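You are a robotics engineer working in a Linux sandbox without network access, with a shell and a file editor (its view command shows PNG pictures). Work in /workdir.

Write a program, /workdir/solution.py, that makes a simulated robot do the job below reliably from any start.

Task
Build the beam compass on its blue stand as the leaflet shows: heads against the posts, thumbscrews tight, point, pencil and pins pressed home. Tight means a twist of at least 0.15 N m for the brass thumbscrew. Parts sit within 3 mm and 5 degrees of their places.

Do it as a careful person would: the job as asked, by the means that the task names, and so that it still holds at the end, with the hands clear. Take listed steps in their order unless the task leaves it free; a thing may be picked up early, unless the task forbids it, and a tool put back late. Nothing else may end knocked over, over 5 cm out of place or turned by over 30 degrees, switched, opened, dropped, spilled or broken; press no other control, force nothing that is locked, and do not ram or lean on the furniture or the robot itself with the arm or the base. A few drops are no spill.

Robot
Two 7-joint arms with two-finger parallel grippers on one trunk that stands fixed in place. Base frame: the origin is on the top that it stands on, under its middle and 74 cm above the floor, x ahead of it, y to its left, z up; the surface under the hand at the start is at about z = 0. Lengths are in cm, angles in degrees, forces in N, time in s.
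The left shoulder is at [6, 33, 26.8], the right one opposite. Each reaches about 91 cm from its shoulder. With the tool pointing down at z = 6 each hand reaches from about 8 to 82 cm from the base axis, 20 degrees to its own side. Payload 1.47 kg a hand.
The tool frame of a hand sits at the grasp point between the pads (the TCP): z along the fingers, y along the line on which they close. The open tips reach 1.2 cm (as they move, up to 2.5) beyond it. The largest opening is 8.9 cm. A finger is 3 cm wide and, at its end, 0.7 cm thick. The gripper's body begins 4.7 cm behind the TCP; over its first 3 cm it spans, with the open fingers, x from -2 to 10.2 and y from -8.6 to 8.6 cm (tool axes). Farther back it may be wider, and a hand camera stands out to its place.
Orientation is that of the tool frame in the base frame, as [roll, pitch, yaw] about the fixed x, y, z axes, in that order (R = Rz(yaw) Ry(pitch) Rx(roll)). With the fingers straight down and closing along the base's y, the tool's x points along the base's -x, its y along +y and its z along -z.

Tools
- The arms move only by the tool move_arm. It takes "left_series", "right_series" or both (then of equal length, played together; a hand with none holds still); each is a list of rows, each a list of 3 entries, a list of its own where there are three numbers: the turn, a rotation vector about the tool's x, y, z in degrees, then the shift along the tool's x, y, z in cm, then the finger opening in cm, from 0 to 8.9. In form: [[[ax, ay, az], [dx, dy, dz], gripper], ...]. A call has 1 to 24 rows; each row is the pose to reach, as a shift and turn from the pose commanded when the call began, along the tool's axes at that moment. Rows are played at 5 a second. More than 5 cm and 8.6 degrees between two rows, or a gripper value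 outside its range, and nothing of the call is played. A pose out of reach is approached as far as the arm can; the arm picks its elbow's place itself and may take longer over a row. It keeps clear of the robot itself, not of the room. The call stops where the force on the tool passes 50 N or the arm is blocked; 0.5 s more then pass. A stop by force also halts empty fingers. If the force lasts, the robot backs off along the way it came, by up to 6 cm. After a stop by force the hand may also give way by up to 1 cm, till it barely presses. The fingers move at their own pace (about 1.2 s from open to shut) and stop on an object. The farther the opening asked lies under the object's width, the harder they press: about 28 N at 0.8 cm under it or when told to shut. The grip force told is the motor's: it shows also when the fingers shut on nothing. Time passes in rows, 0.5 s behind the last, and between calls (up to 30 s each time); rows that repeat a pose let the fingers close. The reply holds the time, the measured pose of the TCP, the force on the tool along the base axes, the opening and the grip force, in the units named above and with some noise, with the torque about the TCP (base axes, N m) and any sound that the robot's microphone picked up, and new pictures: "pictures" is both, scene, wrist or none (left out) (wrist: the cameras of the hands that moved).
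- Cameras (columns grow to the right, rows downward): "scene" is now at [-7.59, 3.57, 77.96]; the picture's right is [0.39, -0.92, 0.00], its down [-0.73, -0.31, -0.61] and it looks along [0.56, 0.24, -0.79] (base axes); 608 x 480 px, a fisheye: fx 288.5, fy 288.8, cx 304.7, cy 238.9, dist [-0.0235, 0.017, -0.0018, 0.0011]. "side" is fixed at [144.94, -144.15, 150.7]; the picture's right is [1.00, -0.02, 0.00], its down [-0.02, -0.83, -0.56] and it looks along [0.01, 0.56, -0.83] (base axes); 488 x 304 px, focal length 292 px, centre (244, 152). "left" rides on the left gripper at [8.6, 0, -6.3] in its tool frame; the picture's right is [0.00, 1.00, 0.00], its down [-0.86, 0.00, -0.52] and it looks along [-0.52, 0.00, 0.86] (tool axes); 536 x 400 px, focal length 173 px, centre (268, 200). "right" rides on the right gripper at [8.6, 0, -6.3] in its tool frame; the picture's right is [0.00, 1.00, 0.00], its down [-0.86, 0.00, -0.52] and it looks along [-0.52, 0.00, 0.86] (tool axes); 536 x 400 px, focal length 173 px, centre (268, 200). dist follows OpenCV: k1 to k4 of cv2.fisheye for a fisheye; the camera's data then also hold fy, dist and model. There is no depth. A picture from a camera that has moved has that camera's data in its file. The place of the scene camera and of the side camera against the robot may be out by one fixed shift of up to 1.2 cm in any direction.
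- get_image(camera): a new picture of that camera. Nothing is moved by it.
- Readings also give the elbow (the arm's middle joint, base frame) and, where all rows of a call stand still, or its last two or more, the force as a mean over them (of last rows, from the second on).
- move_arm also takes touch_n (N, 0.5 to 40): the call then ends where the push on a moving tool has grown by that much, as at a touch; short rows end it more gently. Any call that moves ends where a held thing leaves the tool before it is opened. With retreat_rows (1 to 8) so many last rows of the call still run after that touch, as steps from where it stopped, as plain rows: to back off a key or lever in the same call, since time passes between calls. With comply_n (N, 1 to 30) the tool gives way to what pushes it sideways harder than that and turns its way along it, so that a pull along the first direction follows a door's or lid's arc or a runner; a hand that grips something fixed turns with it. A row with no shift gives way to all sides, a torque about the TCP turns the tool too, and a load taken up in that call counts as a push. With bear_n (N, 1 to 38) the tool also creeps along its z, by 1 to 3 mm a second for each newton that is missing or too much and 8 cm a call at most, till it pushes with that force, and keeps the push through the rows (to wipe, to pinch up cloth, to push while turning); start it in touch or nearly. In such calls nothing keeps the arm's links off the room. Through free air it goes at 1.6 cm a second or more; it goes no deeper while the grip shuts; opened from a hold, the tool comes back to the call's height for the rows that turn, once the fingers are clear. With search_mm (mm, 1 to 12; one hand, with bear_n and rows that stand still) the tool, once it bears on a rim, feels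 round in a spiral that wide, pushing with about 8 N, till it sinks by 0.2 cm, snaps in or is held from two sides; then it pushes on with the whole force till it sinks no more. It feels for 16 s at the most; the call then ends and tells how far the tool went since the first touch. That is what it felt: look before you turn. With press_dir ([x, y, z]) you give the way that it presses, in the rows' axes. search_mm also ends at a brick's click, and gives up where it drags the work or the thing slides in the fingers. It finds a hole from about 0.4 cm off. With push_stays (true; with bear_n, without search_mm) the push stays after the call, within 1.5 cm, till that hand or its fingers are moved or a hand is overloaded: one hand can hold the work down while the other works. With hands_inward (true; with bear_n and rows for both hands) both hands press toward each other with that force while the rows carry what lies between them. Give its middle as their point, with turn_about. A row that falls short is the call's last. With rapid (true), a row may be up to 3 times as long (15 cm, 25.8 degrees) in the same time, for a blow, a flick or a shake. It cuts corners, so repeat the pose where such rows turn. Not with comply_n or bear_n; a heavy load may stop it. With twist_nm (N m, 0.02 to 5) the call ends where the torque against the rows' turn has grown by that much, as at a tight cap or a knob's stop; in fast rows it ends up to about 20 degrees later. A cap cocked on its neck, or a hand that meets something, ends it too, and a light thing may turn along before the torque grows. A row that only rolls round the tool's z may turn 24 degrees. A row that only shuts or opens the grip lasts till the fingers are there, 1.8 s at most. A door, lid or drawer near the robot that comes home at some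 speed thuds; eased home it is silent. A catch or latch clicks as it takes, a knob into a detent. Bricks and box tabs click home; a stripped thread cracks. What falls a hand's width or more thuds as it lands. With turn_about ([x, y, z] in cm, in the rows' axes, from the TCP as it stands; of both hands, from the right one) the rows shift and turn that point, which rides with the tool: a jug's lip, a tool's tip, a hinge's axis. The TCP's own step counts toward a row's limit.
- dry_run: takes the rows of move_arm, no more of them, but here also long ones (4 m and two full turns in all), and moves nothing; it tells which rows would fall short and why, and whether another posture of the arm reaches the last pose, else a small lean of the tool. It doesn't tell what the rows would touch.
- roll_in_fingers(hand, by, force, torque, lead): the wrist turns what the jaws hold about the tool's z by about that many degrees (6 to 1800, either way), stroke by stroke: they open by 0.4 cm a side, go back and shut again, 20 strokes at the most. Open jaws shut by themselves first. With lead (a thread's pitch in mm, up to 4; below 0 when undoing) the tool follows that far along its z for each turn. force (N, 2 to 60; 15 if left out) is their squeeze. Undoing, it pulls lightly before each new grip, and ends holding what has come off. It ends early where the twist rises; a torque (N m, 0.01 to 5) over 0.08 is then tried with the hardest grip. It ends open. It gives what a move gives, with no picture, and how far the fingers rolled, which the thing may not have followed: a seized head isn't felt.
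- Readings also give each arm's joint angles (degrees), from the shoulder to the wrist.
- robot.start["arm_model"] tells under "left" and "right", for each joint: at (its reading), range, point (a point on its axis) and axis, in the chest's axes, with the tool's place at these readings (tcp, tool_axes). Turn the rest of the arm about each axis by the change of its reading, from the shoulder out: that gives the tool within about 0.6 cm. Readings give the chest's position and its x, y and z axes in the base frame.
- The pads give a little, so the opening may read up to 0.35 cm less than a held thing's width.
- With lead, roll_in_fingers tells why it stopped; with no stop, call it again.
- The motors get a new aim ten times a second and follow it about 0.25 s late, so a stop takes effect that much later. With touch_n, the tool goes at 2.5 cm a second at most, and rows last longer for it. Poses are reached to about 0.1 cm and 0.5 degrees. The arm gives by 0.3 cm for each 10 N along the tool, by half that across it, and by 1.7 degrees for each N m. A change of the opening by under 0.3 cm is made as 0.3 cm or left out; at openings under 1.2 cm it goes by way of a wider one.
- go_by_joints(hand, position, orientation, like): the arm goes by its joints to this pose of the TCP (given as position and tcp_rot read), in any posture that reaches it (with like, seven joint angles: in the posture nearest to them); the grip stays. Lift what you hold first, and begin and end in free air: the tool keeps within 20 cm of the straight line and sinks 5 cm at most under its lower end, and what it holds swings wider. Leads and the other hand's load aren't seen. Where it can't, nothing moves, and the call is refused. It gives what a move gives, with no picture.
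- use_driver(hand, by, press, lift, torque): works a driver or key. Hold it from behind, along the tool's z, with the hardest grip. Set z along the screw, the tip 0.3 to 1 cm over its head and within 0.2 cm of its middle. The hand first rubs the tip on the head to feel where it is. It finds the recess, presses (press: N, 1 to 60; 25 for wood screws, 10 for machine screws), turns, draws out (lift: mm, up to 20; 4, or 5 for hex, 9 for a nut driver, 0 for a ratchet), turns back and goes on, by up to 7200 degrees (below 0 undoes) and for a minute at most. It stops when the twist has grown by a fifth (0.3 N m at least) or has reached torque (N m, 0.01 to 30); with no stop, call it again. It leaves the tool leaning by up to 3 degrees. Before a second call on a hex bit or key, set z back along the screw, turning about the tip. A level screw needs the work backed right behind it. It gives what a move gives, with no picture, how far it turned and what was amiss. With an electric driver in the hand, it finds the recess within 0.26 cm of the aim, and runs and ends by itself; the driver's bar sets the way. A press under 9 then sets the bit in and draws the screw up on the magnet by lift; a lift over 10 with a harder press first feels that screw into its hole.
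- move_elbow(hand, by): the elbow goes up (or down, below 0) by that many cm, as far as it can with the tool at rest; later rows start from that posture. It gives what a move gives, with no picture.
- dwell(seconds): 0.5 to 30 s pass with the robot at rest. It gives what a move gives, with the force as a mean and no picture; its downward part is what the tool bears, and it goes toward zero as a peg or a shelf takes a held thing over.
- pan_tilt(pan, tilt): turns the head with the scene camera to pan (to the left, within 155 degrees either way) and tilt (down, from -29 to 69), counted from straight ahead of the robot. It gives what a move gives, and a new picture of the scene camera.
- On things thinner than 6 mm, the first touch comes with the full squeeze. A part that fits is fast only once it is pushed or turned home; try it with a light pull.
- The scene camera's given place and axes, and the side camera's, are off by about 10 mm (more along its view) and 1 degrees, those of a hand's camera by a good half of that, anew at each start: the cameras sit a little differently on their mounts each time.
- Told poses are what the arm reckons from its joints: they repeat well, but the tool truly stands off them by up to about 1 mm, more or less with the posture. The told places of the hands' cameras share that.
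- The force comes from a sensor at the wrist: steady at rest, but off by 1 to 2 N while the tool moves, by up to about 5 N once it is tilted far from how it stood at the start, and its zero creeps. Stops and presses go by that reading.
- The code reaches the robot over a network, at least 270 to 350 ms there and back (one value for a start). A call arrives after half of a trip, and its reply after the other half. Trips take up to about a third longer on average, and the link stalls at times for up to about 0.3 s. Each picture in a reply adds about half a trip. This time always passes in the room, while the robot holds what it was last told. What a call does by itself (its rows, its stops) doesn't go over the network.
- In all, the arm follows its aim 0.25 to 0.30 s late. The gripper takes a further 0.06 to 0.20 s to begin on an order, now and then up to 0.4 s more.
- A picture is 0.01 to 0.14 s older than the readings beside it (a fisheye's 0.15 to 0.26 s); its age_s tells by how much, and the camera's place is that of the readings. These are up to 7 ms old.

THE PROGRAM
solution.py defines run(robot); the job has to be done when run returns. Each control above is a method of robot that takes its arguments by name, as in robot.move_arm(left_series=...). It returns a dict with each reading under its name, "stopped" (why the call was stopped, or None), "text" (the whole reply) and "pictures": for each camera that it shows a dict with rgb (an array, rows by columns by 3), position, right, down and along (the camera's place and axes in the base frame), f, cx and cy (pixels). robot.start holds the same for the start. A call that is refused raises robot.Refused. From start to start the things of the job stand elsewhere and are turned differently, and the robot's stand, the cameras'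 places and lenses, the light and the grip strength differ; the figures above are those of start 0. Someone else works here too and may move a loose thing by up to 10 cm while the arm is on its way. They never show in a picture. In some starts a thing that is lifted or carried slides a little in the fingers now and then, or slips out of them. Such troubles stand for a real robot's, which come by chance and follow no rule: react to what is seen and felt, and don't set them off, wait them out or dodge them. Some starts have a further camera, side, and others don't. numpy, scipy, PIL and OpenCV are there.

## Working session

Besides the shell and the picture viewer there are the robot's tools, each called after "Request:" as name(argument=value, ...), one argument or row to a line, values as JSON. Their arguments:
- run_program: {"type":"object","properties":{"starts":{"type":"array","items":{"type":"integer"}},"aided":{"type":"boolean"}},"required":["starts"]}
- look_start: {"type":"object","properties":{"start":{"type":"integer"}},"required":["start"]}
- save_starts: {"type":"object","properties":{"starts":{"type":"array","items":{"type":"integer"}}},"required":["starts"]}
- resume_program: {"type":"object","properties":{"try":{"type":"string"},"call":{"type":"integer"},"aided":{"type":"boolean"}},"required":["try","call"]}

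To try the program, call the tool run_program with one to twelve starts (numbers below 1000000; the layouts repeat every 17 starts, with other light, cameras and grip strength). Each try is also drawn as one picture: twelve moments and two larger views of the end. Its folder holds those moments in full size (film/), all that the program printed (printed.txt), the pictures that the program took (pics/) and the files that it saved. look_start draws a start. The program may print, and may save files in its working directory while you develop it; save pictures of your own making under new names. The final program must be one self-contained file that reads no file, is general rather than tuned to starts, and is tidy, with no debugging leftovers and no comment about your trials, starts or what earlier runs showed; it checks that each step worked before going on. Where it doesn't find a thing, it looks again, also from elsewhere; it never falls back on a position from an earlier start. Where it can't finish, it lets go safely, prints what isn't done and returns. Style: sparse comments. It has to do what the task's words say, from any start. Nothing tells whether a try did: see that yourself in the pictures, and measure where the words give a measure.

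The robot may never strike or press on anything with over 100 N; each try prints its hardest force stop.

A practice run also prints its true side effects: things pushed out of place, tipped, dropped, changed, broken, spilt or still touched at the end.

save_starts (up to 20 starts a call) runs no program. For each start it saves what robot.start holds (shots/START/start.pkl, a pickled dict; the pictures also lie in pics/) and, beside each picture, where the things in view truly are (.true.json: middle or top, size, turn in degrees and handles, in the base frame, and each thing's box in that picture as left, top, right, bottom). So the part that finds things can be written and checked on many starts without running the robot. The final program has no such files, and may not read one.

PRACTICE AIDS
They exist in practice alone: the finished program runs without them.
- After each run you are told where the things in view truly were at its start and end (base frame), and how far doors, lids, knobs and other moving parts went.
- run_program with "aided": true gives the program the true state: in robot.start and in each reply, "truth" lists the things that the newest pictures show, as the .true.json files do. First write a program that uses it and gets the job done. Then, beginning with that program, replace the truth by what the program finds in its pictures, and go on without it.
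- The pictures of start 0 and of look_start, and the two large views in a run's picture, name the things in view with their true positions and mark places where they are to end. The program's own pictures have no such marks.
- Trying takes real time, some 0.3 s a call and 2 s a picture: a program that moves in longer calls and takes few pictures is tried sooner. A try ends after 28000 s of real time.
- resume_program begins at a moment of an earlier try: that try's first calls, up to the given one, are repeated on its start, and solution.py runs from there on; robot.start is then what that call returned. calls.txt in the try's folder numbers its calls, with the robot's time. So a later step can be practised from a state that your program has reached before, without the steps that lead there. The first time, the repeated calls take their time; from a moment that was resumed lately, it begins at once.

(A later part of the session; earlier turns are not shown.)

```bash
cd /workdir && ls && wc -l src/*.py dev/*.py && ls runs | tail -20
```

```text
d
d2
d3
d4
dev
pics
runs
shots
solution.py
src
start0
tab.py
v
   112 src/a_geom.py
   244 src/b_arm.py
   259 src/c_sight.py
   199 src/d_things.py
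   220 src/e_hand.py
   355 src/f_job.py
    71 dev/ba.py
    40 dev/base0.py
     4 dev/build.py
    28 dev/c1.py
    20 dev/chroma.py
    37 dev/dims.py
     5 dev/dump.py
    17 dev/ex1.py
    57 dev/ex2.py
    30 dev/ex3.py
    14 dev/ex4.py
    21 dev/fake.py
    99 dev/hook.py
    78 dev/kin0.py
    46 dev/lab.py
     5 dev/m2.py
    21 dev/meas.py
    14 dev/t_cal.py
    17 dev/t_cal2.py
    39 dev/t_col.py
    15 dev/t_dims.py
    24 dev/t_dims2.py
    29 dev/t_dims3.py
    18 dev/t_dims4.py
     9 dev/t_fp.py
    13 dev/t_loc.py
    17 dev/t_plan.py
    30 dev/t_plan2.py
    13 dev/t_plan3.py
    20 dev/t_stand.py
     9 dev/t_str.py
    15 dev/t_v.py
     7 dev/t_wall.py
    15 dev/up.py
    14 dev/wall.py
    25 dev/x1.py
     7 dev/x10.py
    36 dev/x11.py
    20 dev/x12.py
    34 dev/x13.py
    36 dev/x2.py
    32 dev/x3.py
    11 dev/x4.py
    33 dev/x5.py
    23 dev/x6.py
    11 dev/x7.py
     6 dev/x8.py
    20 dev/x9.py
    26 dev/xworld.py
  2620 total
021_start19
022_start19
023_start19
024_start19
025_start19
026_start19
027_start19
028_start19
029_start0
029_start11
029_start12
029_start3
029_start7
029_start9
030_start0
030_start2
030_start5
031_start0
031_start2
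031_start5
```

```bash
cd /workdir && cat src/a_geom.py src/b_arm.py
```

```text
"""Builds the beam compass: beam, heads, thumbscrews, point and pencil, pins.

Lengths are in cm and angles in degrees. A pose is a 4x4 matrix in the base frame.
"""
import contextlib
import itertools
import math

import cv2
import numpy as np
from scipy.spatial.transform import Rotation

X, Y, Z = np.eye(3)


class Trouble(Exception):
    """A step did not work out; it may be tried again."""


# ---------------------------------------------------------------- poses

def shift(x=0., y=0., z=0.):
    pose = np.eye(4)
    pose[:3, 3] = x, y, z
    return pose


def turn(vector):
    pose = np.eye(4)
    pose[:3, :3] = cv2.Rodrigues(np.radians(np.asarray(vector, float)))[0]
    return pose


def down(yaw, tilt=0., roll=0.):
    """Fingers down, camera toward yaw; tilt raises the camera's side."""
    return turn(Z * yaw) @ turn(X * 180) @ turn(Y * tilt) @ turn(X * roll)


def upright(pose):
    """The pose set level on the table."""
    return shift(*pose[:2, 3]) @ turn(Z * azimuth(pose[:3, 0]))


def inverse(pose):
    return np.linalg.inv(pose)


def place(pose, points):
    return np.asarray(points, float) @ pose[:3, :3].T + pose[:3, 3]


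def step_to(start, goal):
    """Turn and shift from start to goal, along the axes of start."""
    step = inverse(start) @ goal
    return Rotation.from_matrix(step[:3, :3]).as_rotvec(degrees=True), step[:3, 3]


def line(start, goal, cm, degrees):
    spin, move = step_to(start, goal)
    count = max(1, math.ceil(norm(move) / cm), math.ceil(norm(spin) / degrees))
    return [start @ shift(*move * k / count) @ turn(spin * k / count) for k in range(1, count + 1)]


def euler(pose):
    yaw = azimuth(pose[:3, 0])
    rest = turn(Z * -yaw) @ pose
    return [math.degrees(math.atan2(-rest[1, 2], rest[1, 1])), math.degrees(math.atan2(-rest[2, 0], rest[0, 0])), yaw]


def norm(vectors):
    return np.linalg.norm(vectors, axis=-1)


def unit(vectors):
    return vectors / np.maximum(norm(vectors), 1e-9)[..., None]


def azimuth(vector):
    return math.degrees(math.atan2(vector[1], vector[0]))


def angle(a, b):
    return math.degrees(math.acos(np.clip(unit(a) @ unit(b), -1, 1)))


def wrap(degrees):
    return (degrees + 180) % 360 - 180


def block(pose, low, high, round=False):
    """An obstacle, square or round about its z: the pose of its middle and its half sizes."""
    low, high = np.array(low, float), np.array(high, float)
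    return pose @ shift(*(low + high) / 2), np.abs(high - low)[int(round):] / 2


def clearance(balls, blocks):
    """Least gap between balls (..., n, 4: middle and radius) and blocks."""
    least = np.full(balls.shape[:-2], 20.)
    for pose, half in blocks:
        local = np.abs((balls[..., :3] - pose[:3, 3]) @ pose[:3, :3])
        out = (local if len(half) == 3 else np.stack([norm(local[..., :2]), local[..., 2]], -1)) - half
        gap = norm(np.maximum(out, 0)) + np.minimum(out.max(-1), 0) - balls[..., 3]
        least = np.minimum(least, gap.min(-1))
    return least


def carry(poses, balls):
    """Balls (n, 4) of a frame, at each of its poses (..., 4, 4)."""
    middles = balls[:, :3] @ np.swapaxes(poses[..., :3, :3], -1, -2) + poses[..., None, :3, 3]
    return np.concatenate([middles, np.broadcast_to(balls[:, 3:], middles.shape[:-1] + (1,))], -1)


# ---------------------------------------------------------------- arms

OPEN = 8.9
GIVE = np.array([.015, .015, .03])
# Balls (ahead, inward, up, radius) round links 1 to 6, from the shoulder, with all joints at zero.
LINKS = [[(0, 6.5, 0, 6.2), (4.9, 10.9, 0, 1.7), (-4.9, 10.9, 0, 1.7)],
         [(0, 6.2, 5, 6.4), (0, 5.5, 10, 6.4), (0, 3, 15, 6), (0, 0, 20, 5.5)],
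         [(2, 0, 27, 7.5)],
         [(4, 0, 33, 8), (0, 0, 41, 6.5), (-2.5, 0, 48, 5.5)],
         [(-2.5, 0, 55, 5.5), (-2.5, 0, 63.6, 7)],
         [(-10.1, 0, 63.6, 5.5), (-10.1, 0, 70, 4.5)]]
PALM = [(0, 2.5, -7.3, 3.2), (0, -2.5, -7.3, 3.2), (0, 1.5, -12, 4.3), (0, -1.5, -12, 4.3), (0, 0, -16, 4.8),
        (-3.8, 0, -10, 2.7), (9, 0, -7.4, 3), (6, 0, -10.5, 1.6)]


def tip(opening):
    """How far the fingertips reach beyond the TCP."""
    return math.sqrt(5.5 ** 2 - (opening / 2 - .9) ** 2) - 2.95


def hand_balls(opening):
    half, end = opening / 2, tip(opening)
    outline = [(.3, .3, .35), (.3, 1.1, .35), (.6, 2.2, .65), (.7, 3.4, .8), (1.4, 4.8, 1), (2.4, 6.3, 1.2), (3.4, 7.6, 1.4)]
    fingers = [(x * (1.6 - r), y * (half + out), end - back, r)
               for out, back, r in outline for y in (-1, 1) for x in ((-1, -.5, 0, .5, 1) if r < .5 else (-1, 0, 1))]
    return np.array(fingers + PALM)


class Chain:
    """Kinematics of one arm, for many postures at once."""

    def __init__(self, model, chest):
        self.low, self.high = np.array(model['range'], float).T
        self.points, self.axes = np.array(model['point']) + chest, unit(np.array(model['axis'], float))
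        self.tool = shift(*np.array(model['tcp']) + chest)
        self.tool[:3, :3] = Rotation.from_matrix(np.array(model['tool_axes']).T).as_matrix()
        self.twists = np.zeros((7, 4, 4))
        self.twists[:, :3, :3] = np.cross(np.eye(3), self.axes[:, None])
        self.twists[:, :3, 3] = np.cross(self.points, self.axes)
        self.zero = np.array(model['at'], float)
        upright = self.links(np.zeros(7))
        shoulder = place(upright[0], self.points[1])
        mirror = np.array([1, -np.sign(shoulder[1]), 1, 1])
        self.balls = [carry(inverse(link) @ shift(*shoulder), np.array(balls) * mirror)
                      for link, balls in zip(upright, LINKS)]

    def links(self, joints):
        angles = np.radians(joints - self.zero)[..., None, None]
        frames = np.eye(4) + np.sin(angles) * self.twists + (1 - np.cos(angles)) * (self.twists @ self.twists)
        for k in range(1, 7):
            frames[..., k, :, :] = frames[..., k - 1, :, :] @ frames[..., k, :, :]
        return frames

    def pose(self, joints):
        return self.links(joints)[..., 6, :, :] @ self.tool

    def body(self, joints):
        frames = self.links(joints)
        return np.concatenate([carry(frames[..., k, :, :], balls) for k, balls in enumerate(self.balls)], -2)

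    def solve(self, pose, joints, rounds):
        """Least joint motion toward the pose; also tells which postures got there."""
        joints = joints.copy()
        for _ in range(rounds):
            frames = self.links(joints)
            tool = frames[:, 6] @ self.tool
            axes = np.einsum('nkij,kj->nki', frames[..., :3, :3], self.axes)
            points = np.einsum('nkij,kj->nki', frames[..., :3, :3], self.points) + frames[..., :3, 3]
            spin = np.cross(tool[:, :3, :3], pose[:3, :3], axisa=1, axisb=0).sum(1) / 2
            error = np.hstack([pose[:3, 3] - tool[:, :3, 3], 20 * spin])
            jacobian = np.concatenate([np.cross(axes, tool[:, None, :3, 3] - points), 20 * axes], -1)
            square = np.swapaxes(jacobian, 1, 2) @ jacobian + .3 * np.eye(6)
            change = np.degrees(jacobian @ np.linalg.solve(square, error[..., None]))[..., 0]
            joints += change / np.maximum(1, np.abs(change).max(1) / 25)[:, None]
        return joints, np.abs(self.pose(joints) - pose).max((1, 2)) < .02

    def postures(self, pose, near):
        seeds = [[j1, j2, j3, 115, j5, j6, j7]
                 for j1, j2, j3 in ((20, 0, 0), (45, -5, -25), (70, -20, -50), (95, -35, -70), (120, -45, -80),
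                                    (145, -45, -100), (60, 30, -45), (85, 30, -75))
                 for j5, j6 in ((0, 70), (90, 80), (-90, 80), (0, -40)) for j7 in (-120, 0, 120)]
        joints, good = self.solve(pose, np.array(seeds + [near], float), 30)
        joints = wrap(joints[good])
        joints = joints[(self.margin(joints) > 3) & (joints[:, 0] > 15)]
        return joints[np.unique(np.round(joints / 12), axis=0, return_index=True)[1]]

    def margin(self, joints):
        return np.minimum(joints - self.low, self.high - joints).min(-1)


class Arm:
    def __init__(self, robot, side, world):
        self.robot, self.side, self.world = robot, side, world
        self.sign = 1 if side == 'left' else -1
        self.home = shift(40, 38 * self.sign, 28) @ down(0)
        self.chain = Chain(robot.start['arm_model'][side], np.array(robot.start['chest position']))
        self.load, self.other, self.snapped = np.zeros((0, 4)), None, False
        self.read(robot.start)
        self.opening = OPEN

    def read(self, reply):
        self.reply = reply
        self.pose = shift(*reply[self.side + '_position'])
        self.pose[:3, :3] = Rotation.from_euler('xyz', reply[self.side + '_tcp_rot'], degrees=True).as_matrix()
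        self.joints = np.array(reply[self.side + '_joint angles'], float)
        self.force = np.array(reply[self.side + '_contact_force'], float)
        self.width, self.aim = reply[self.side + '_width'], self.pose
        self.snapped |= 'snap' in str(reply.get('heard'))
        return reply

    def play(self, poses, **options):
        """Rows count from the commanded pose, so that is tracked beside the measured one."""
        rows = [[*(part.tolist() for part in step_to(self.aim, pose)), self.opening] for pose in poses]
        stopped = self.read(self.robot.move_arm(**{self.side + '_series': rows}, **options))['stopped']
        spin, move = step_to(poses[-1], self.pose)
        trust = 1 if stopped or 'bear_n' in options or 'comply_n' in options or norm(move) > .2 or norm(spin) > 1 else .3
        self.aim = poses[-1] @ shift(*move * trust) @ turn(spin * trust)
        return stopped

    def move(self, goal, cm=3., hold=1, **options):
        """Straight to the goal; tells why it stopped early, if it did."""
        while True:
            poses = line(self.aim, goal, cm, 7.5) + [goal] * hold
            stopped = self.play(poses[:24], **options)
            if stopped or len(poses) <= 24:
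                return stopped

    def go(self, goal, cm=3.):
        stopped = self.move(goal, cm)
        if stopped:
            raise Trouble(f'the {self.side} hand was stopped: {stopped}')

    def settle(self, goal, cm=2.):
        for _ in range(3):
            self.go(goal, cm)
            spin, move = step_to(self.pose, goal)
            if norm(move) < .07 and norm(spin) < .35:
                return
        if norm(move) > .3 or norm(spin) > 2:
            raise Trouble(f'the {self.side} hand falls short of its aim')

    def grip(self, opening):
        rows = 2 + math.ceil(abs(opening - self.width) * .7)
        self.opening = float(opening)
        self.play([self.aim] * rows)

    def touch(self, at, above=1., below=.6):
        """Lowers the fingertips on to something; tells how far above the pose they met it."""
        self.settle(shift(z=above) @ at)
        if not self.move(shift(z=-below) @ at, cm=.12, hold=1, touch_n=3):
            raise Trouble(f'the {self.side} hand feels nothing where it should')
        return (self.pose - at)[2, 3]

    def bear(self, newtons, rows, way=-Z, **options):
        stopped = self.play([self.aim] * rows, bear_n=newtons, press_dir=(way @ self.aim[:3, :3]).tolist(), **options)
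        if not stopped:
            self.aim = self.aim @ shift(*-(self.force @ self.aim[:3, :3]) * GIVE)
        return stopped

    def balls(self, joints):
        hand = np.vstack([hand_balls(self.opening), self.load])
        return np.concatenate([self.chain.body(joints), carry(self.chain.pose(joints), hand)], -2)

    def obstacles(self):
        other = self.other.balls(self.other.joints)
        return self.world.blocks() + [(shift(*ball[:3]), np.full(3, ball[3])) for ball in other if ball[3] > 1.3]

    def strain(self, joints, blocks):
        """Cost of postures: near a joint's limit, folded up, or close to something."""
        room = clearance(self.chain.body(joints), blocks)
        margin = self.chain.margin(joints)
        return (np.maximum(0, 25 - margin) ** 2 / 8 + np.maximum(0, joints[..., 3] - 145) / 2
                + 8 * np.maximum(0, 4 - room) ** 2 + 1000 * ((room < 0) | (margin < 4)))

    def follow(self, joints, poses, blocks):
        """Postures along straight moves through the poses, and the worst cost on the way."""
        track, lost = [joints], np.zeros(len(joints), bool)
        for start, goal in zip(poses, poses[1:]):
            for pose in line(start, goal, 4, 12):
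                joints, good = self.chain.solve(pose, joints, 4)
                track.append(joints)
                lost |= ~good
        track = np.array(track)
        return track, self.strain(track, blocks).max(0) + 1000 * lost

    def options(self, poses, blocks):
        """Postures at the first pose from which the others can be reached, best first."""
        joints = self.chain.postures(poses[0], self.joints)
        if not len(joints):
            return joints, np.zeros(0)
        cost = (self.follow(joints, poses, blocks)[1] + (np.abs(joints[:, 0] - 80) + np.abs(joints[:, 2] + 55)) / 15
                + 15 * (joints[:, 5] < 15))
        order = np.argsort(cost)
        return joints[order], cost[order]

    def effort(self, *poses):
        return min(self.options(poses, self.obstacles())[1], default=1000.)

    def hop(self, *poses):
        """Straight or by the joints to the first pose, in a posture that suits the moves to the others; tells if it went."""
        blocks = self.obstacles()
        joints, cost = self.options(poses, blocks)
        if not len(joints) or cost[0] >= 1000:
            return False
        hand = np.vstack([hand_balls(self.opening), self.load])
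        needed = min(1.5, clearance(carry(np.array([self.pose, poses[0]]), hand), blocks).min() - .1)
        straight = np.array(line(self.pose, poses[0], 1.5, 6))
        if (clearance(carry(straight, hand), blocks).min() > needed and self.joints[0] > 15
                and self.follow(self.joints[None], (self.pose,) + poses, blocks)[1][0] < cost[0] + 4):
            self.go(poses[0], 4.)
            return True
        joints, cost = joints[cost < cost[0] + 40][:16], cost[cost < cost[0] + 40][:16]
        track = self.joints + np.linspace(0, 1, 25)[:, None, None] * (joints - self.joints)
        body = self.chain.body(track)
        room, shoulder = clearance(body, blocks), clearance(body[..., :len(LINKS[0]), :], blocks).min(0)
        free = ((room.min(0) > np.minimum(min(1, room[0, 0] - .3), shoulder - .3))
                & (clearance(carry(self.chain.pose(track), hand), blocks).min(0) > needed))
        cost = cost + np.abs(joints - self.joints).max(1) / 15 + 4 * np.maximum(0, np.minimum(3, shoulder) - room.min(0)) ** 2
        for posture in joints[free][np.argsort(cost[free])][:3]:
            with contextlib.suppress(self.robot.Refused):
                self.read(self.robot.go_by_joints(hand=self.side, position=poses[0][:3, 3].tolist(),
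                                                  orientation=euler(poses[0]), like=posture.tolist()))
                if self.reply['stopped']:
                    raise Trouble(f'the {self.side} arm was stopped: {self.reply["stopped"]}')
                self.aim = poses[0]
                return True
        return False

    def reach(self, *poses):
        """Through free air to the first pose, by a detour if need be."""
        if self.hop(*poses):
            return
        above = shift(z=np.clip(30 - poses[0][2, 3], 0, 12)) @ poses[0]
        aside = shift(*self.home[:3, 3] - above[:3, 3]) @ above
        self.go(shift(z=np.clip(24 - self.pose[2, 3], 0, 10)) @ self.pose)
        for detour in ((), (above, *poses), (self.home,), (aside,), (above, *poses)):
            if (not detour or self.hop(*detour)) and self.hop(*poses):
                return
        raise Trouble(f'the {self.side} arm finds no free way')

    def park(self):
        if np.abs(self.pose - self.home).max() > .5:
            self.reach(self.home)
```

```bash
cd /workdir && cat src/e_hand.py
```

```text
# ---------------------------------------------------------------- looking and handling

SPARE = 1.2
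CAMERA = shift(8.6, 0, -6.3) @ turn(Y * -31.1) @ turn(Z * 90)


def view(point, distance, yaw, tilt=0.):
    """The hand's pose from which its camera has the point ahead of the fingers."""
    return shift(*point) @ down(yaw, tilt) @ shift(.375 * distance - 8.6, 0, 6.3 - .927 * distance)


class Hand(Arm):
    """An arm that looks for parts and handles them."""

    def __init__(self, robot, side, world):
        super().__init__(robot, side, world)
        self.camera, self.board = CAMERA, np.array([.15, -.27, 5.])
        self.part = self.origin = self.span = None
        self.chance = np.random.default_rng(0)

    @property
    def carried(self):
        return self.pose @ inverse(self.part.grip)

    def shot(self):
        picture = self.robot.get_image(camera=self.side)['pictures'][self.side]
        return Shot(self, picture, self.world.things() + ([(self.part.shape, self.carried)] if self.part else []))

    def look(self, views):
        """Pictures from those of the views that are free and differ from each other."""
        taken = []
        for at in views:
            eye = (at @ CAMERA)[:3, 3]
            if (all(norm(eye - other) > 5 for other in taken)
                    and clearance(carry(at, hand_balls(self.opening)), self.obstacles()) > 1.5 and self.effort(at) < 60):
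                self.reach(at)
                taken.append(eye)
                yield self.shot()

    def glance(self, at):
        """Two pictures from either side of a pose."""
        shots = []
        for side in (-3, 3):
            self.go(at @ shift(y=side))
            shots.append(self.shot())
        return shots

    def close_ups(self, part, pose):
        point = place(pose, part.shape.centre)
        if part.shape is BEAM:
            across = wrap(2 * azimuth(pose[:3, 0])) / 2
            views = [view(place(pose, (0, y, .9)), distance, across, tilt)
                     for distance in (19, 25) for y, tilt in ((5, 20), (-5, -10), (-5, 30), (5, -5), (0, 8))]
        else:
            views = [view(point + Z * (point[2] > 4), distance, yaw * self.sign)
                     for distance in (16, 21, 26) for yaw in (-20, 70, -110, 25, -65, 115, 160)]
        shots = []
        for shot in self.look(views):
            shots.append(shot)
            if sum(shot.share(part.shape, pose) > .5 for shot in shots) == 2 or len(shots) == 4:
                break
        return shots

    def leads(self, part):
        """Poses at which the part may be: where it was last, then what wider and wider looks show."""
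        if part.pose is not None:
            yield part.pose
        places = [(3, 22, 30, 0), (3, 34, 26, 90), (-5, 16, 22, 90), (12, 14, 22, 0), (-6, 34, 22, 0), (14, 36, 22, 90),
                  (3, 48, 24, 0), (8, 0, 24, 0), (-6, 0, 24, -90), (3, -20, 30, 0)]
        for x, y, distance, yaw in places:
            point = place(self.world.board, (x, y * self.sign, 0))
            shots = list(itertools.islice(self.look(view(point, distance, (yaw + spin) * self.sign, 10) for spin in (0, 45, -45)), 1))
            if shots:
                yield from [pose for score, pose in self.world.sightings(part, shots, LEVELS)[:2] if score > .8 * part.least]

    def find(self, part):
        for pose in self.leads(part):
            for _ in range(3):
                shots = self.close_ups(part, pose)
                score, seen = (shots and self.world.sightings(part, shots, known=[pose]) or [(0, None)])[0]
                if score < part.least:
                    break
                pose, step = seen, norm(place(seen, part.spot) - place(pose, part.spot))
                if step < 3:
                    part.pose = self.world.grounded(part, pose)
                    return
        raise Trouble('it is not to be seen')

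    def legs(self, poses, offsets, blocks, width):
        """For tool poses (n, m, 4, 4): the way in from the offsets and out again, and how cramped it is."""
        ways = np.stack([shift(*offset) @ poses for offset in offsets] + [poses @ shift(z=-back) for back in (0, 2.5, 5)], 2)
        tilts = np.degrees(np.arccos(-poses[:, 0, 2, 2].clip(-1, 1)))
        costs = np.full(poses.shape[:2], 1000.)
        fair = (tilts < 96) & (np.abs(poses[:, 0, 2, 1]) < .35)
        balls = carry(ways[fair], np.vstack([hand_balls(width), hand_balls(width + SPARE)]))
        room, beside = (clearance(balls + (0, 0, lift, 0), blocks).min(-1) for lift in (0, .5))
        costs[fair] = 1000 * ((room < .05) | (beside < .35)) + tilts[fair, None] / 8 + 25 * np.maximum(0, .7 - beside)
        return ways, costs

    def easiest(self, ways, costs):
        costs = costs + np.array([norm(step_to(self.pose, way[0])[0]) for way in ways]) / 30
        best = (1000, None)
        for index in np.argsort(costs):
            if costs[index] + 8 < best[0]:
                best = min(best, (costs[index] + self.effort(*ways[index]), index), key=lambda option: option[0])
        return best

    def plan(self, part, goals, offsets, prices=None):
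        """The part's pose, width, grip and goal that go together best. Goals with prices are for laying it down."""
        mounting = prices is None
        blocks = self.world.blocks([part])
        helper = [block(self.world.stand, (-8, -3 * self.sign, 9), (8, -20 * self.sign, 40))] * (mounting and part.shape is not BEAM)
        starts = np.array([part.pose @ turn(Z * spin) for spin in range(0, 360, 30 if part.round else 360)])
        options = []
        for width, grips, costs in part.grips(mounting):
            costs = costs + self.chance.uniform(0, 12 * part.tries)
            picks, first = self.legs(starts[:, None] @ grips, [7 * Z], blocks, width)
            if first.min() < 1000:
                puts, second = self.legs(np.array(goals)[:, None] @ grips, offsets, blocks + helper, width)
                second += 0 if mounting else np.array(prices)[:, None]
                total = costs + first.min(0) + second.min(0)
                k = total.argmin()
                options.append((total[k], costs[k], width, grips[k], (picks[:, k], first[:, k]), (puts[:, k], second[:, k])))
        best = (1000, None)
        for bound, cost, width, grip, pick, put in sorted(options, key=lambda option: option[0]):
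            if bound + 25 < best[0]:
                (first, start), (second, goal) = self.easiest(*pick), self.easiest(*put)
                if cost + first + second < best[0]:
                    best = cost + first + second, (starts[start], width, grip, goals[goal])
        return best[1]

    def free_spot(self, part):
        spots = place(self.world.board, [(x, y * self.sign, .9) for x in range(-4, 18, 2) for y in range(14, 38, 2)])
        room = clearance(np.column_stack([spots + (0, 0, 1.5), np.zeros(len(spots))])[:, None],
                         self.world.blocks([part], floors=False))
        return spots[np.argmax(np.minimum(room, 7) - norm(spots - place(self.world.board, (8, 24 * self.sign, 0))) / 20)]

    def fetch(self, part, goals, offsets):
        """Picks the part up in a grip that suits one of the goals, and tells which. A part that lies badly is laid better first."""
        for _ in range(4):
            self.find(part)
            plan = self.plan(part, goals, offsets)
            if plan:
                self.pick(part, *plan[:3])
                return plan[3]
            spot = self.free_spot(part)
            rests = [(part.resting(up, yaw, spot, .9), angle(up, part.ups[0])) for up in part.ups for yaw in range(0, 360, 30)]
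            plan = self.plan(part, [rest for rest, _ in rests], [6 * Z], [price for _, price in rests])
            if not plan:
                break
            self.pick(part, *plan[:3])
            self.lay(plan[3])
        raise Trouble('no grip suits it')

    def confirm(self, part, shots):
        doubt, axes = ((.5, .05, .1, .5, .1, 1), part.pose) if part.shape is BEAM else ((.5, .5, .02, 1, 1, 5), np.eye(4))
        seen = fit(part.shape, part.pose, shots, doubt, axes=axes)
        if match(part.shape, seen, shots[-1:]) < part.faint or norm(place(seen, part.spot) - part.place) > .6:
            raise Trouble('it no longer lies where it was seen')
        part.pose = seen
        return seen

    def pick(self, part, pose, width, grip):
        part.pose, at = pose, pose @ grip
        self.reach(at @ shift(z=-6), at, shift(z=7) @ at)
        self.grip(width + SPARE)
        shots = [self.shot()]
        at = self.confirm(part, shots) @ grip
        stopped = self.move(at @ shift(z=-1), cm=.5, hold=0, touch_n=5) or self.move(at, cm=.2, touch_n=5)
        short = step_to(self.pose, at)[1][2]
        if stopped and short > .3:
            raise Trouble('the fingers met something on the way to it')
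        at = self.confirm(part, shots + [self.shot()]) @ grip
        self.settle(at @ shift(z=-max(short, 0) - .05) if stopped else at)
        self.grip(0)
        if abs(self.width - width) > .35:
            self.grip(width + SPARE)
            raise Trouble('the fingers did not close on it')
        across = step_to(at, self.pose)[1] * (1, 0, 1)
        self.part, self.span, self.origin, part.grip, part.mounted = part, width, part.pose, grip @ shift(*across), False
        self.load = carry(inverse(part.grip), part.shape.balls())
        self.go(shift(z=7) @ at)

    def check_grip(self, shot):
        """Measures how the part sits in the fingers."""
        part, held = self.part, self.carried
        ray = place(inverse(self.pose), place(held, part.shape.centre)) - CAMERA[:3, 3]
        axes = self.pose @ turn(Y * math.degrees(math.atan2(ray[0], ray[2])))
        seen = fit(part.shape, held, [shot], (.05 if part.shape is BEAM else .3, .3, .04, 1, 1, 1), axes=axes)
        moved = norm(place(seen, part.shape.corners) - place(held, part.shape.corners)).max()
        if self.width < self.span - .35 or match(part.shape, seen, [shot]) < part.faint or moved > .4:
            raise Trouble('it has slid in the fingers')
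        part.grip = inverse(seen) @ self.pose

    def release(self):
        part = self.part
        part.pose = self.carried
        self.part, part.grip, self.load = None, None, np.zeros((0, 4))
        self.grip(self.span + SPARE)
        self.go(self.aim @ shift(z=-5), 2.)

    def lay(self, goal):
        at = goal @ self.part.grip
        self.reach(shift(z=6) @ at, at, at @ shift(z=-5))
        self.move(shift(z=-.5) @ at, cm=.2, hold=0, touch_n=3)
        self.release()

    def recover(self):
        """Comes clear of the work with empty fingers."""
        part = self.part
        if part and self.width < self.span - .5:
            part.pose = part.resting(part.ups[0], 0, place(self.carried, part.spot), .9)
            self.part, part.grip, self.load = None, None, np.zeros((0, 4))
        if self.pose[2, 3] < 18:
            self.move(shift(z=5) @ self.aim if self.part else self.aim @ shift(z=-5), 1.)
        if self.part:
            stood = part.holder and self.origin[2, 2] > .9
            self.lay(shift(*self.free_spot(part) - self.origin[:3, 3]) @ self.origin if stood else self.origin)
```

```bash
cd /workdir && cat src/f_job.py
```

```text
# ---------------------------------------------------------------- the job

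BEAM_SEAT, HEAD_SEAT, POST = 6.7, 5.9, 10.45
TAPS = sorted((.15 * (i + j / 2) * X + .13 * j * Y for i in range(-2, 3) for j in range(-2, 3) if abs(i + j) < 3), key=norm)
NUDGES = [.15 * (x * X + z * Z) for x, z in ((0, 0), (0, 1), (0, -1), (1, 0), (-1, 0))]
TWIST = .22


class Job:
    def __init__(self, robot):
        self.robot, self.world = robot, World()
        left, right = (Hand(robot, side, self.world) for side in ('left', 'right'))
        left.other, right.other = right, left
        self.hands = {'left': left, 'right': right}
        self.beam, self.tight = self.world.parts[0], set()

    def survey(self, hand):
        """Wide pictures of this hand's side, in which the stand is found."""
        world, sign = self.world, hand.sign
        shots = []
        for y, distance, yaw in ((20, 33, 0), (32, 30, 90), (5, 33, 0), (15, 28, 45), (-10, 33, 0)):
            shots += hand.look([view((42, y * sign, 1), distance, yaw * sign, 15)])
            if len(shots) < 2:
                continue
            guesses = [shift(*point[:2]) @ turn(Z * (yaw + spin)) @ shift(-.5)
                       for shot in shots for _, point, yaw in shot.streaks(STAND, 'blue', 30, 9, 2.63, 1) for spin in (90, -90)]
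            stands = [fit(STAND, guess, shots, (2, 2, .5, .3, .3, 3), (12, 10, 8, 6, 4, 3, 2)) for guess in guesses]
            if world.stand is not None:
                stands.append(fit(STAND, world.stand, shots, (.5, .5, .3, .3, .3, 1.5)))
            if stands and match(STAND, stand := likeliest(STAND, stands, shots)[0], shots) > .3:
                world.move_stand(upright(stand))
                return shots
        raise Trouble('the stand is not to be seen')

    def scan(self, hand, shots):
        for part in self.world.parts:
            if part.side == hand.side and not part.mounted:
                score, pose = (self.world.sightings(part, shots) or [(0, None)])[0]
                if score > part.least:
                    part.pose = pose

    def get_bearings(self, hand, _):
        """Learns from the stand how the camera sits on the hand, and finds the things on this side."""
        world, sign = self.world, hand.sign
        hand.park()
        wide = self.survey(hand)
        if world.board is None:
            world.board = world.stand
            guesses = [world.board @ shift(-12.6, y, .9) @ turn(Y * -30) for y in range(-12, 13, 3)]
            world.leaflet = likeliest(LEAFLET, [fit(LEAFLET, guess, wide, (1, 3, .1, .1, 1, 2), (12, 8, 5, 3, 2)) for guess in guesses], wide)[0]
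        views = ((4, 24, 0, 10), (6, 22, 90, -5), (3, 22, -90, 0), (9, 20, -120, 55), (5, 22, -45, -15))
        shots = wide + list(hand.look(view(place(world.stand, (.5, y * sign, 3)), distance, yaw * sign, tilt)
                                      for y, distance, yaw, tilt in views))
        stand = world.stand
        for reaches in ((12, 10, 8, 6, 4), (3, 2, 1.5, 1, 1, 1)):
            stand = fit(STAND, stand, shots, (2, 2, .1, .05, .05, 2), reaches, camera=(1,) * 6)
        if len(shots) < 5 or match(STAND, stand, shots) < .33:
            hand.camera = CAMERA
            raise Trouble('the pictures of the stand do not agree')
        world.stand = upright(stand)
        world.board = upright(fit(BOARD, stand, wide, (.5, .5, .01, .01, .01, .3)))
        self.scan(hand, wide)

    def locate(self, shots, part=None):
        """Measures the stand and a part on it afresh, but for their known heights; tells how well the part matches."""
        stand = fit(STAND, self.world.stand, shots, (.5, .5, .3, .3, .3, 1.5), (6, 4, 3, 2, 1.5, 1, 1))
        if match(STAND, stand, shots) < .2:
            raise Trouble('the stand is not where it was')
        self.world.move_stand(upright(stand))
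        if part:
            doubt, seat = ((.1, .3, .15, .7, .3, .3), BEAM_SEAT) if part is self.beam else ((.15, .3, .15, 1, 1, 1), HEAD_SEAT)
            seen = fit(part.shape, shift(z=stand[2, 3]) @ part.pose, shots, doubt, axes=stand)
            part.pose = shift(z=seat - seen[2, 3]) @ seen
            return match(part.shape, seen, shots)

    def on_stand(self, pose):
        return inverse(self.world.stand) @ pose

    def fingertips(self, y, z, yaw):
        return self.world.stand @ shift(0, y, z + tip(0)) @ down(yaw)

    @contextlib.contextmanager
    def holding(self, hand):
        """The hand presses the beam into its post."""
        at = self.fingertips(6.7 * hand.sign, BEAM_SEAT + 1.8, 90 * hand.sign)
        hand.reach(shift(z=6) @ at, at)
        hand.grip(0)
        try:
            hand.touch(at)
            hand.bear(15, 10, push_stays=True, comply_n=1)
            yield
        finally:
            hand.move(shift(z=7) @ hand.aim, 2.)
            hand.park()

    def seat_beam(self, hand, beam):
        seats = [shift(z=BEAM_SEAT) @ turn(Z * spin) for spin in (0, 180)]
        seat = self.on_stand(hand.fetch(beam, [self.world.stand @ seat for seat in seats], [5 * Z]))

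        def at(offset):
            return self.world.stand @ shift(*offset) @ seat @ beam.grip

        def lower(offset):
            hand.go(shift(z=BEAM_SEAT + 2 - hand.carried[2, 3]) @ hand.aim, 1.)
            hand.settle(at(offset + 2 * Z))
            hand.move(at(offset - .6 * Z), cm=.15, hold=0, touch_n=4, comply_n=1.5)
            hand.bear(6, 8, comply_n=1)
            return hand.carried[2, 3] - BEAM_SEAT

        hand.reach(at(5 * Z), at(0 * Z))
        shots = hand.glance(at(5 * Z))
        self.locate(shots)
        hand.check_grip(shots[-1])
        hand.go(at(3 * Z))
        offset, misses, heights = np.zeros(3), [0, 0], {}
        while (height := lower(offset)) > .2:
            heights[tuple(offset)] = height
            axis = int(height < .9)
            misses[axis] += 1
            if misses[axis] > 4:
                if lower(np.array(min(heights, key=heights.get))) > .9:
                    raise Trouble('it does not go down into the posts')
                break
            offset[axis] = (-1) ** misses[axis] * .2 * math.ceil(misses[axis] / 2)
        hand.release()
        beam.pose = self.world.stand @ seats[0]
        shots = hand.glance(hand.aim @ shift(z=-2))
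        if self.locate(shots, beam) < beam.faint or norm(self.on_stand(beam.pose)[:2, 3]) > .3:
            raise Trouble('it does not sit in the posts')
        top = self.fingertips(0, BEAM_SEAT + 1.8, azimuth(hand.pose[:3, 0]) - azimuth(self.world.stand[:3, 0]))
        hand.grip(0)
        height = hand.touch(top)
        hand.go(shift(z=6) @ top)
        if height > .2:
            raise Trouble('its notch is not over the key')
        beam.mounted = True

    def gap(self, head):
        return self.on_stand(head.pose)[1, 3] * head.sign - POST

    def slide_head(self, hand, head):
        outward = self.world.stand[:3, 1] * head.sign

        def seat():
            return self.beam.pose @ shift(0, POST * head.sign - self.on_stand(self.beam.pose)[1, 3], HEAD_SEAT - BEAM_SEAT)

        def at(out):
            return shift(*out * outward) @ seat() @ head.grip

        def out():
            return (hand.pose - at(0))[:3, 3] @ outward

        def along(goal):
            return shift(*(goal - out()) * outward) @ hand.aim

        if not head.mounted:
            hand.fetch(head, [seat()], [8.2 * outward + 5 * Z, 8.2 * outward])
            hand.reach(shift(z=5) @ at(8.2), at(8.2), at(0))
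            with self.holding(hand.other):
                shots = hand.glance(shift(z=4) @ at(8.2))
                hand.check_grip(shots[-1])
                hand.go(at(8.2))
                shots.append(hand.shot())
                self.locate(shots, self.beam)
                hand.check_grip(shots[-1])
                for nudge in NUDGES:
                    hand.settle(shift(*nudge) @ at(7.8))
                    hand.move(along(5.5), cm=.15, hold=1, touch_n=4)
                    for newtons in (5, 8, 11):
                        if out() > 6:
                            hand.bear(newtons, 8, -outward, comply_n=1)
                    if out() < 6:
                        break
                    hand.move(along(7.8), cm=.3)
                else:
                    raise Trouble('it does not go on to the beam')
                for newtons in (4, 4, 6, 6, 8, 10):
                    if out() > .25:
                        hand.move(along(-.5), cm=.15, hold=1, touch_n=newtons, comply_n=1.5)
                hand.release()
                head.mounted = True
        self.close_gap(hand, head)

    def close_gap(self, hand, head):
        """Looks whether the head touches its post, and pushes it there with the fingertips if not."""
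        def beside(out):
            return self.fingertips((POST + 3.1 + out) * head.sign, 8.7, 90 * head.sign)

        for _ in range(3):
            hand.reach(shift(z=7) @ beside(0), beside(0))
            if self.locate(hand.glance(shift(z=7) @ beside(0)), head) < head.faint:
                head.mounted = False
                raise Trouble(f'{head.name} is not on the beam')
            if self.gap(head) < .15 + .03 * head.tries:
                return
            start = beside(self.gap(head) + .7)
            hand.grip(0)
            hand.go(shift(z=7) @ start)
            with self.holding(hand.other):
                if not hand.move(start, cm=.4, touch_n=4):
                    hand.move(beside(-.5), cm=.1, hold=0, touch_n=4)
                    hand.go(hand.aim @ shift(.7))
                hand.go(shift(z=7) @ hand.aim)
        raise Trouble(f'{head.name} does not reach its post')

    def insert(self, hand, rod):
        goals = [rod.hole @ shift(z=-rod.entry) @ turn(Z * spin) for spin in range(0, 360, 30)]
        spin = inverse(rod.hole) @ hand.fetch(rod, goals, [(rod.entry + 5) * Z]) @ shift(z=rod.entry)

        def at(offset):
            return rod.hole @ shift(*offset) @ spin @ rod.grip

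        def depth():
            return -(inverse(rod.hole) @ hand.carried)[2, 3]

        hand.reach(at(5 * Z), at(-rod.entry * Z), at(-rod.entry * Z) @ shift(z=-5))
        with self.holding(hand.other):
            shots = hand.glance(at(4.5 * Z) @ shift(z=-3 * (1 + hand.pose[2, 2])))
            hand.check_grip(shots[-1])
            hand.go(at(4.5 * Z))
            hand.go(at(1.5 * Z))
            shots.append(hand.shot())
            self.locate(shots, rod.base)
            hand.check_grip(shots[-1])
            hand.snapped = False
            for offset in TAPS:
                hand.settle(at(offset + .6 * Z))
                unloaded = hand.force[2]
                if hand.move(at(offset - .8 * Z), cm=.1, hold=0, touch_n=2.5):
                    if depth() < -.3:
                        raise Trouble('it has slid in the fingers')
                    hand.bear(max(1, rod.push + unloaded), 8)
                if depth() > .27:
                    break
                hand.go(shift(z=.6) @ hand.aim)
            else:
                raise Trouble('it does not find its hole')
            if rod.entry > 1:
                hand.move(at(offset - rod.entry * Z), cm=.3, touch_n=6)
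            hand.release()
            rod.mounted = True

    def inspect(self, hand, rod, yaw, spins=()):
        """Looks whether the rod stands in its hole; tells the hand's pose with the fingertips on it once it is home."""
        length = rod.shape.corners[:, 2].max()

        def top():
            x, y, _ = place(rod.pose, length * Z)
            return shift(x, y, rod.hole[2, 3] - rod.home + length + tip(0)) @ down(azimuth(self.world.stand[:3, 0]) + yaw)

        rise = max(0, (rod.pose - rod.hole)[2, 3] + rod.home - 1)
        hand.reach(shift(z=6 + rise) @ top(), top(), *(top() @ turn(Z * spin) for spin in spins))
        shots = hand.glance(shift(z=6 + rise) @ top())
        self.locate(shots, rod.base)
        depths = -(inverse(rod.hole) @ rod.pose)[2, 3], rod.entry, rod.home
        rod.pose = likeliest(rod.shape, [fit(rod.shape, rod.hole @ shift(z=-depth), shots, (.1, .1, .3, 2, 2, .1))
                                         for depth in depths], shots)[0]
        if match(rod.shape, rod.pose, shots) < max(rod.faint, .2):
            rod.mounted = False
            raise Trouble('it does not stand in its hole')
        return top()

    def wind(self, hand, top, way, strokes):
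        """Turns a thumbscrew about a fixed axis, so that its head keeps its place; tells whether it came tight."""
        start, end = (top @ turn(Z * spin * way) @ shift(z=1.05 + spin * way / 1500) for spin in (-75, 75))
        hand.grip(3.8)
        hand.go(shift(z=3) @ start)
        for _ in range(strokes):
            hand.settle(start)
            hand.grip(0)
            if hand.width < 2:
                raise Trouble('the fingers miss it')
            stopped = hand.move(end, hold=0, **({'twist_nm': TWIST} if way > 0 else {}))
            hand.grip(3.8)
            if stopped:
                break
        hand.go(shift(z=5) @ hand.aim, 2.)
        return 'twist' in str(stopped) or 'torque' in str(stopped)

    def tighten(self, hand, screw):
        head = screw.base
        if not screw.mounted:
            self.insert(hand, screw)
        top = self.inspect(hand, screw, 0, (75, -75))
        if self.gap(head) > .2:
            if screw in self.tight:
                self.wind(hand, top, -1, 2)
                self.tight.remove(screw)
            self.close_gap(hand, head)
            screw.pose = screw.hole @ shift(z=-screw.entry)
            top = self.inspect(hand, screw, 0, (75, -75))
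        if self.wind(hand, shift(*-self.gap(head) * head.sign * self.world.stand[:3, 1]) @ top, 1, 16):
            self.tight.add(screw)
        top = self.inspect(hand, screw, 0)
        hand.grip(0)
        height = hand.touch(top)
        hand.go(shift(z=6) @ top)
        if screw not in self.tight or height > .22:
            raise Trouble('it has not come tight')
        if self.gap(head) > .22 + .03 * screw.tries:
            raise Trouble(f'{head.name} has crept from its post')

    def press(self, hand, rod):
        if not rod.mounted:
            self.insert(hand, rod)
        top = self.inspect(hand, rod, 90 * hand.sign)
        rise = max(0, (rod.pose - rod.hole)[2, 3] + rod.home)
        hand.grip(0)
        hand.go(shift(z=3 + rise) @ top)
        with self.holding(hand.other):
            hand.touch(top, 1 + rise)
            for newtons in (14, 22, 30, 36, 40):
                hand.move(shift(z=-1.8 - (hand.pose - top)[2, 3]) @ hand.aim, cm=.1, hold=0, touch_n=newtons, comply_n=1)
                height = (hand.pose - top)[2, 3]
                if hand.snapped and height < .2:
                    break
            hand.go(shift(z=4) @ hand.aim, 1.)
        self.inspect(hand, rod, 90 * hand.sign)
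        if height > .2 or not (hand.snapped or rod.tries):
            raise Trouble('it is not home')

    def attempt(self, step, hand, part):
        for tries in range(7):
            try:
                if tries:
                    hand.other.recover()
                    hand.recover()
                hand.other.park()
                if tries and part:
                    part.tries = tries
                    self.scan(hand, self.survey(hand))
                step(hand, part)
                return True
            except (Trouble, self.robot.Refused) as trouble:
                print(f'{part.name if part else "getting bearings"}: {trouble}')
        return False

    def withdraw(self):
        for hand in self.hands.values():
            for move in (hand.recover, hand.park):
                with contextlib.suppress(Trouble, self.robot.Refused):
                    move()


def run(robot):
    job = Job(robot)
    parts = job.world.parts
    steps = [job.seat_beam] + [job.slide_head] * 2 + [job.tighten] * 2 + [job.press] * 4
    done = 0
    if all(job.attempt(job.get_bearings, hand, None) for hand in job.hands.values()):
        while done < len(parts) and job.attempt(steps[done], job.hands[parts[done].side], parts[done]):
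            done += 1
    job.withdraw()
    print('Not mounted: ' + ', '.join(part.name for part in parts[done:]) if parts[done:] else 'The compass is built.')
```

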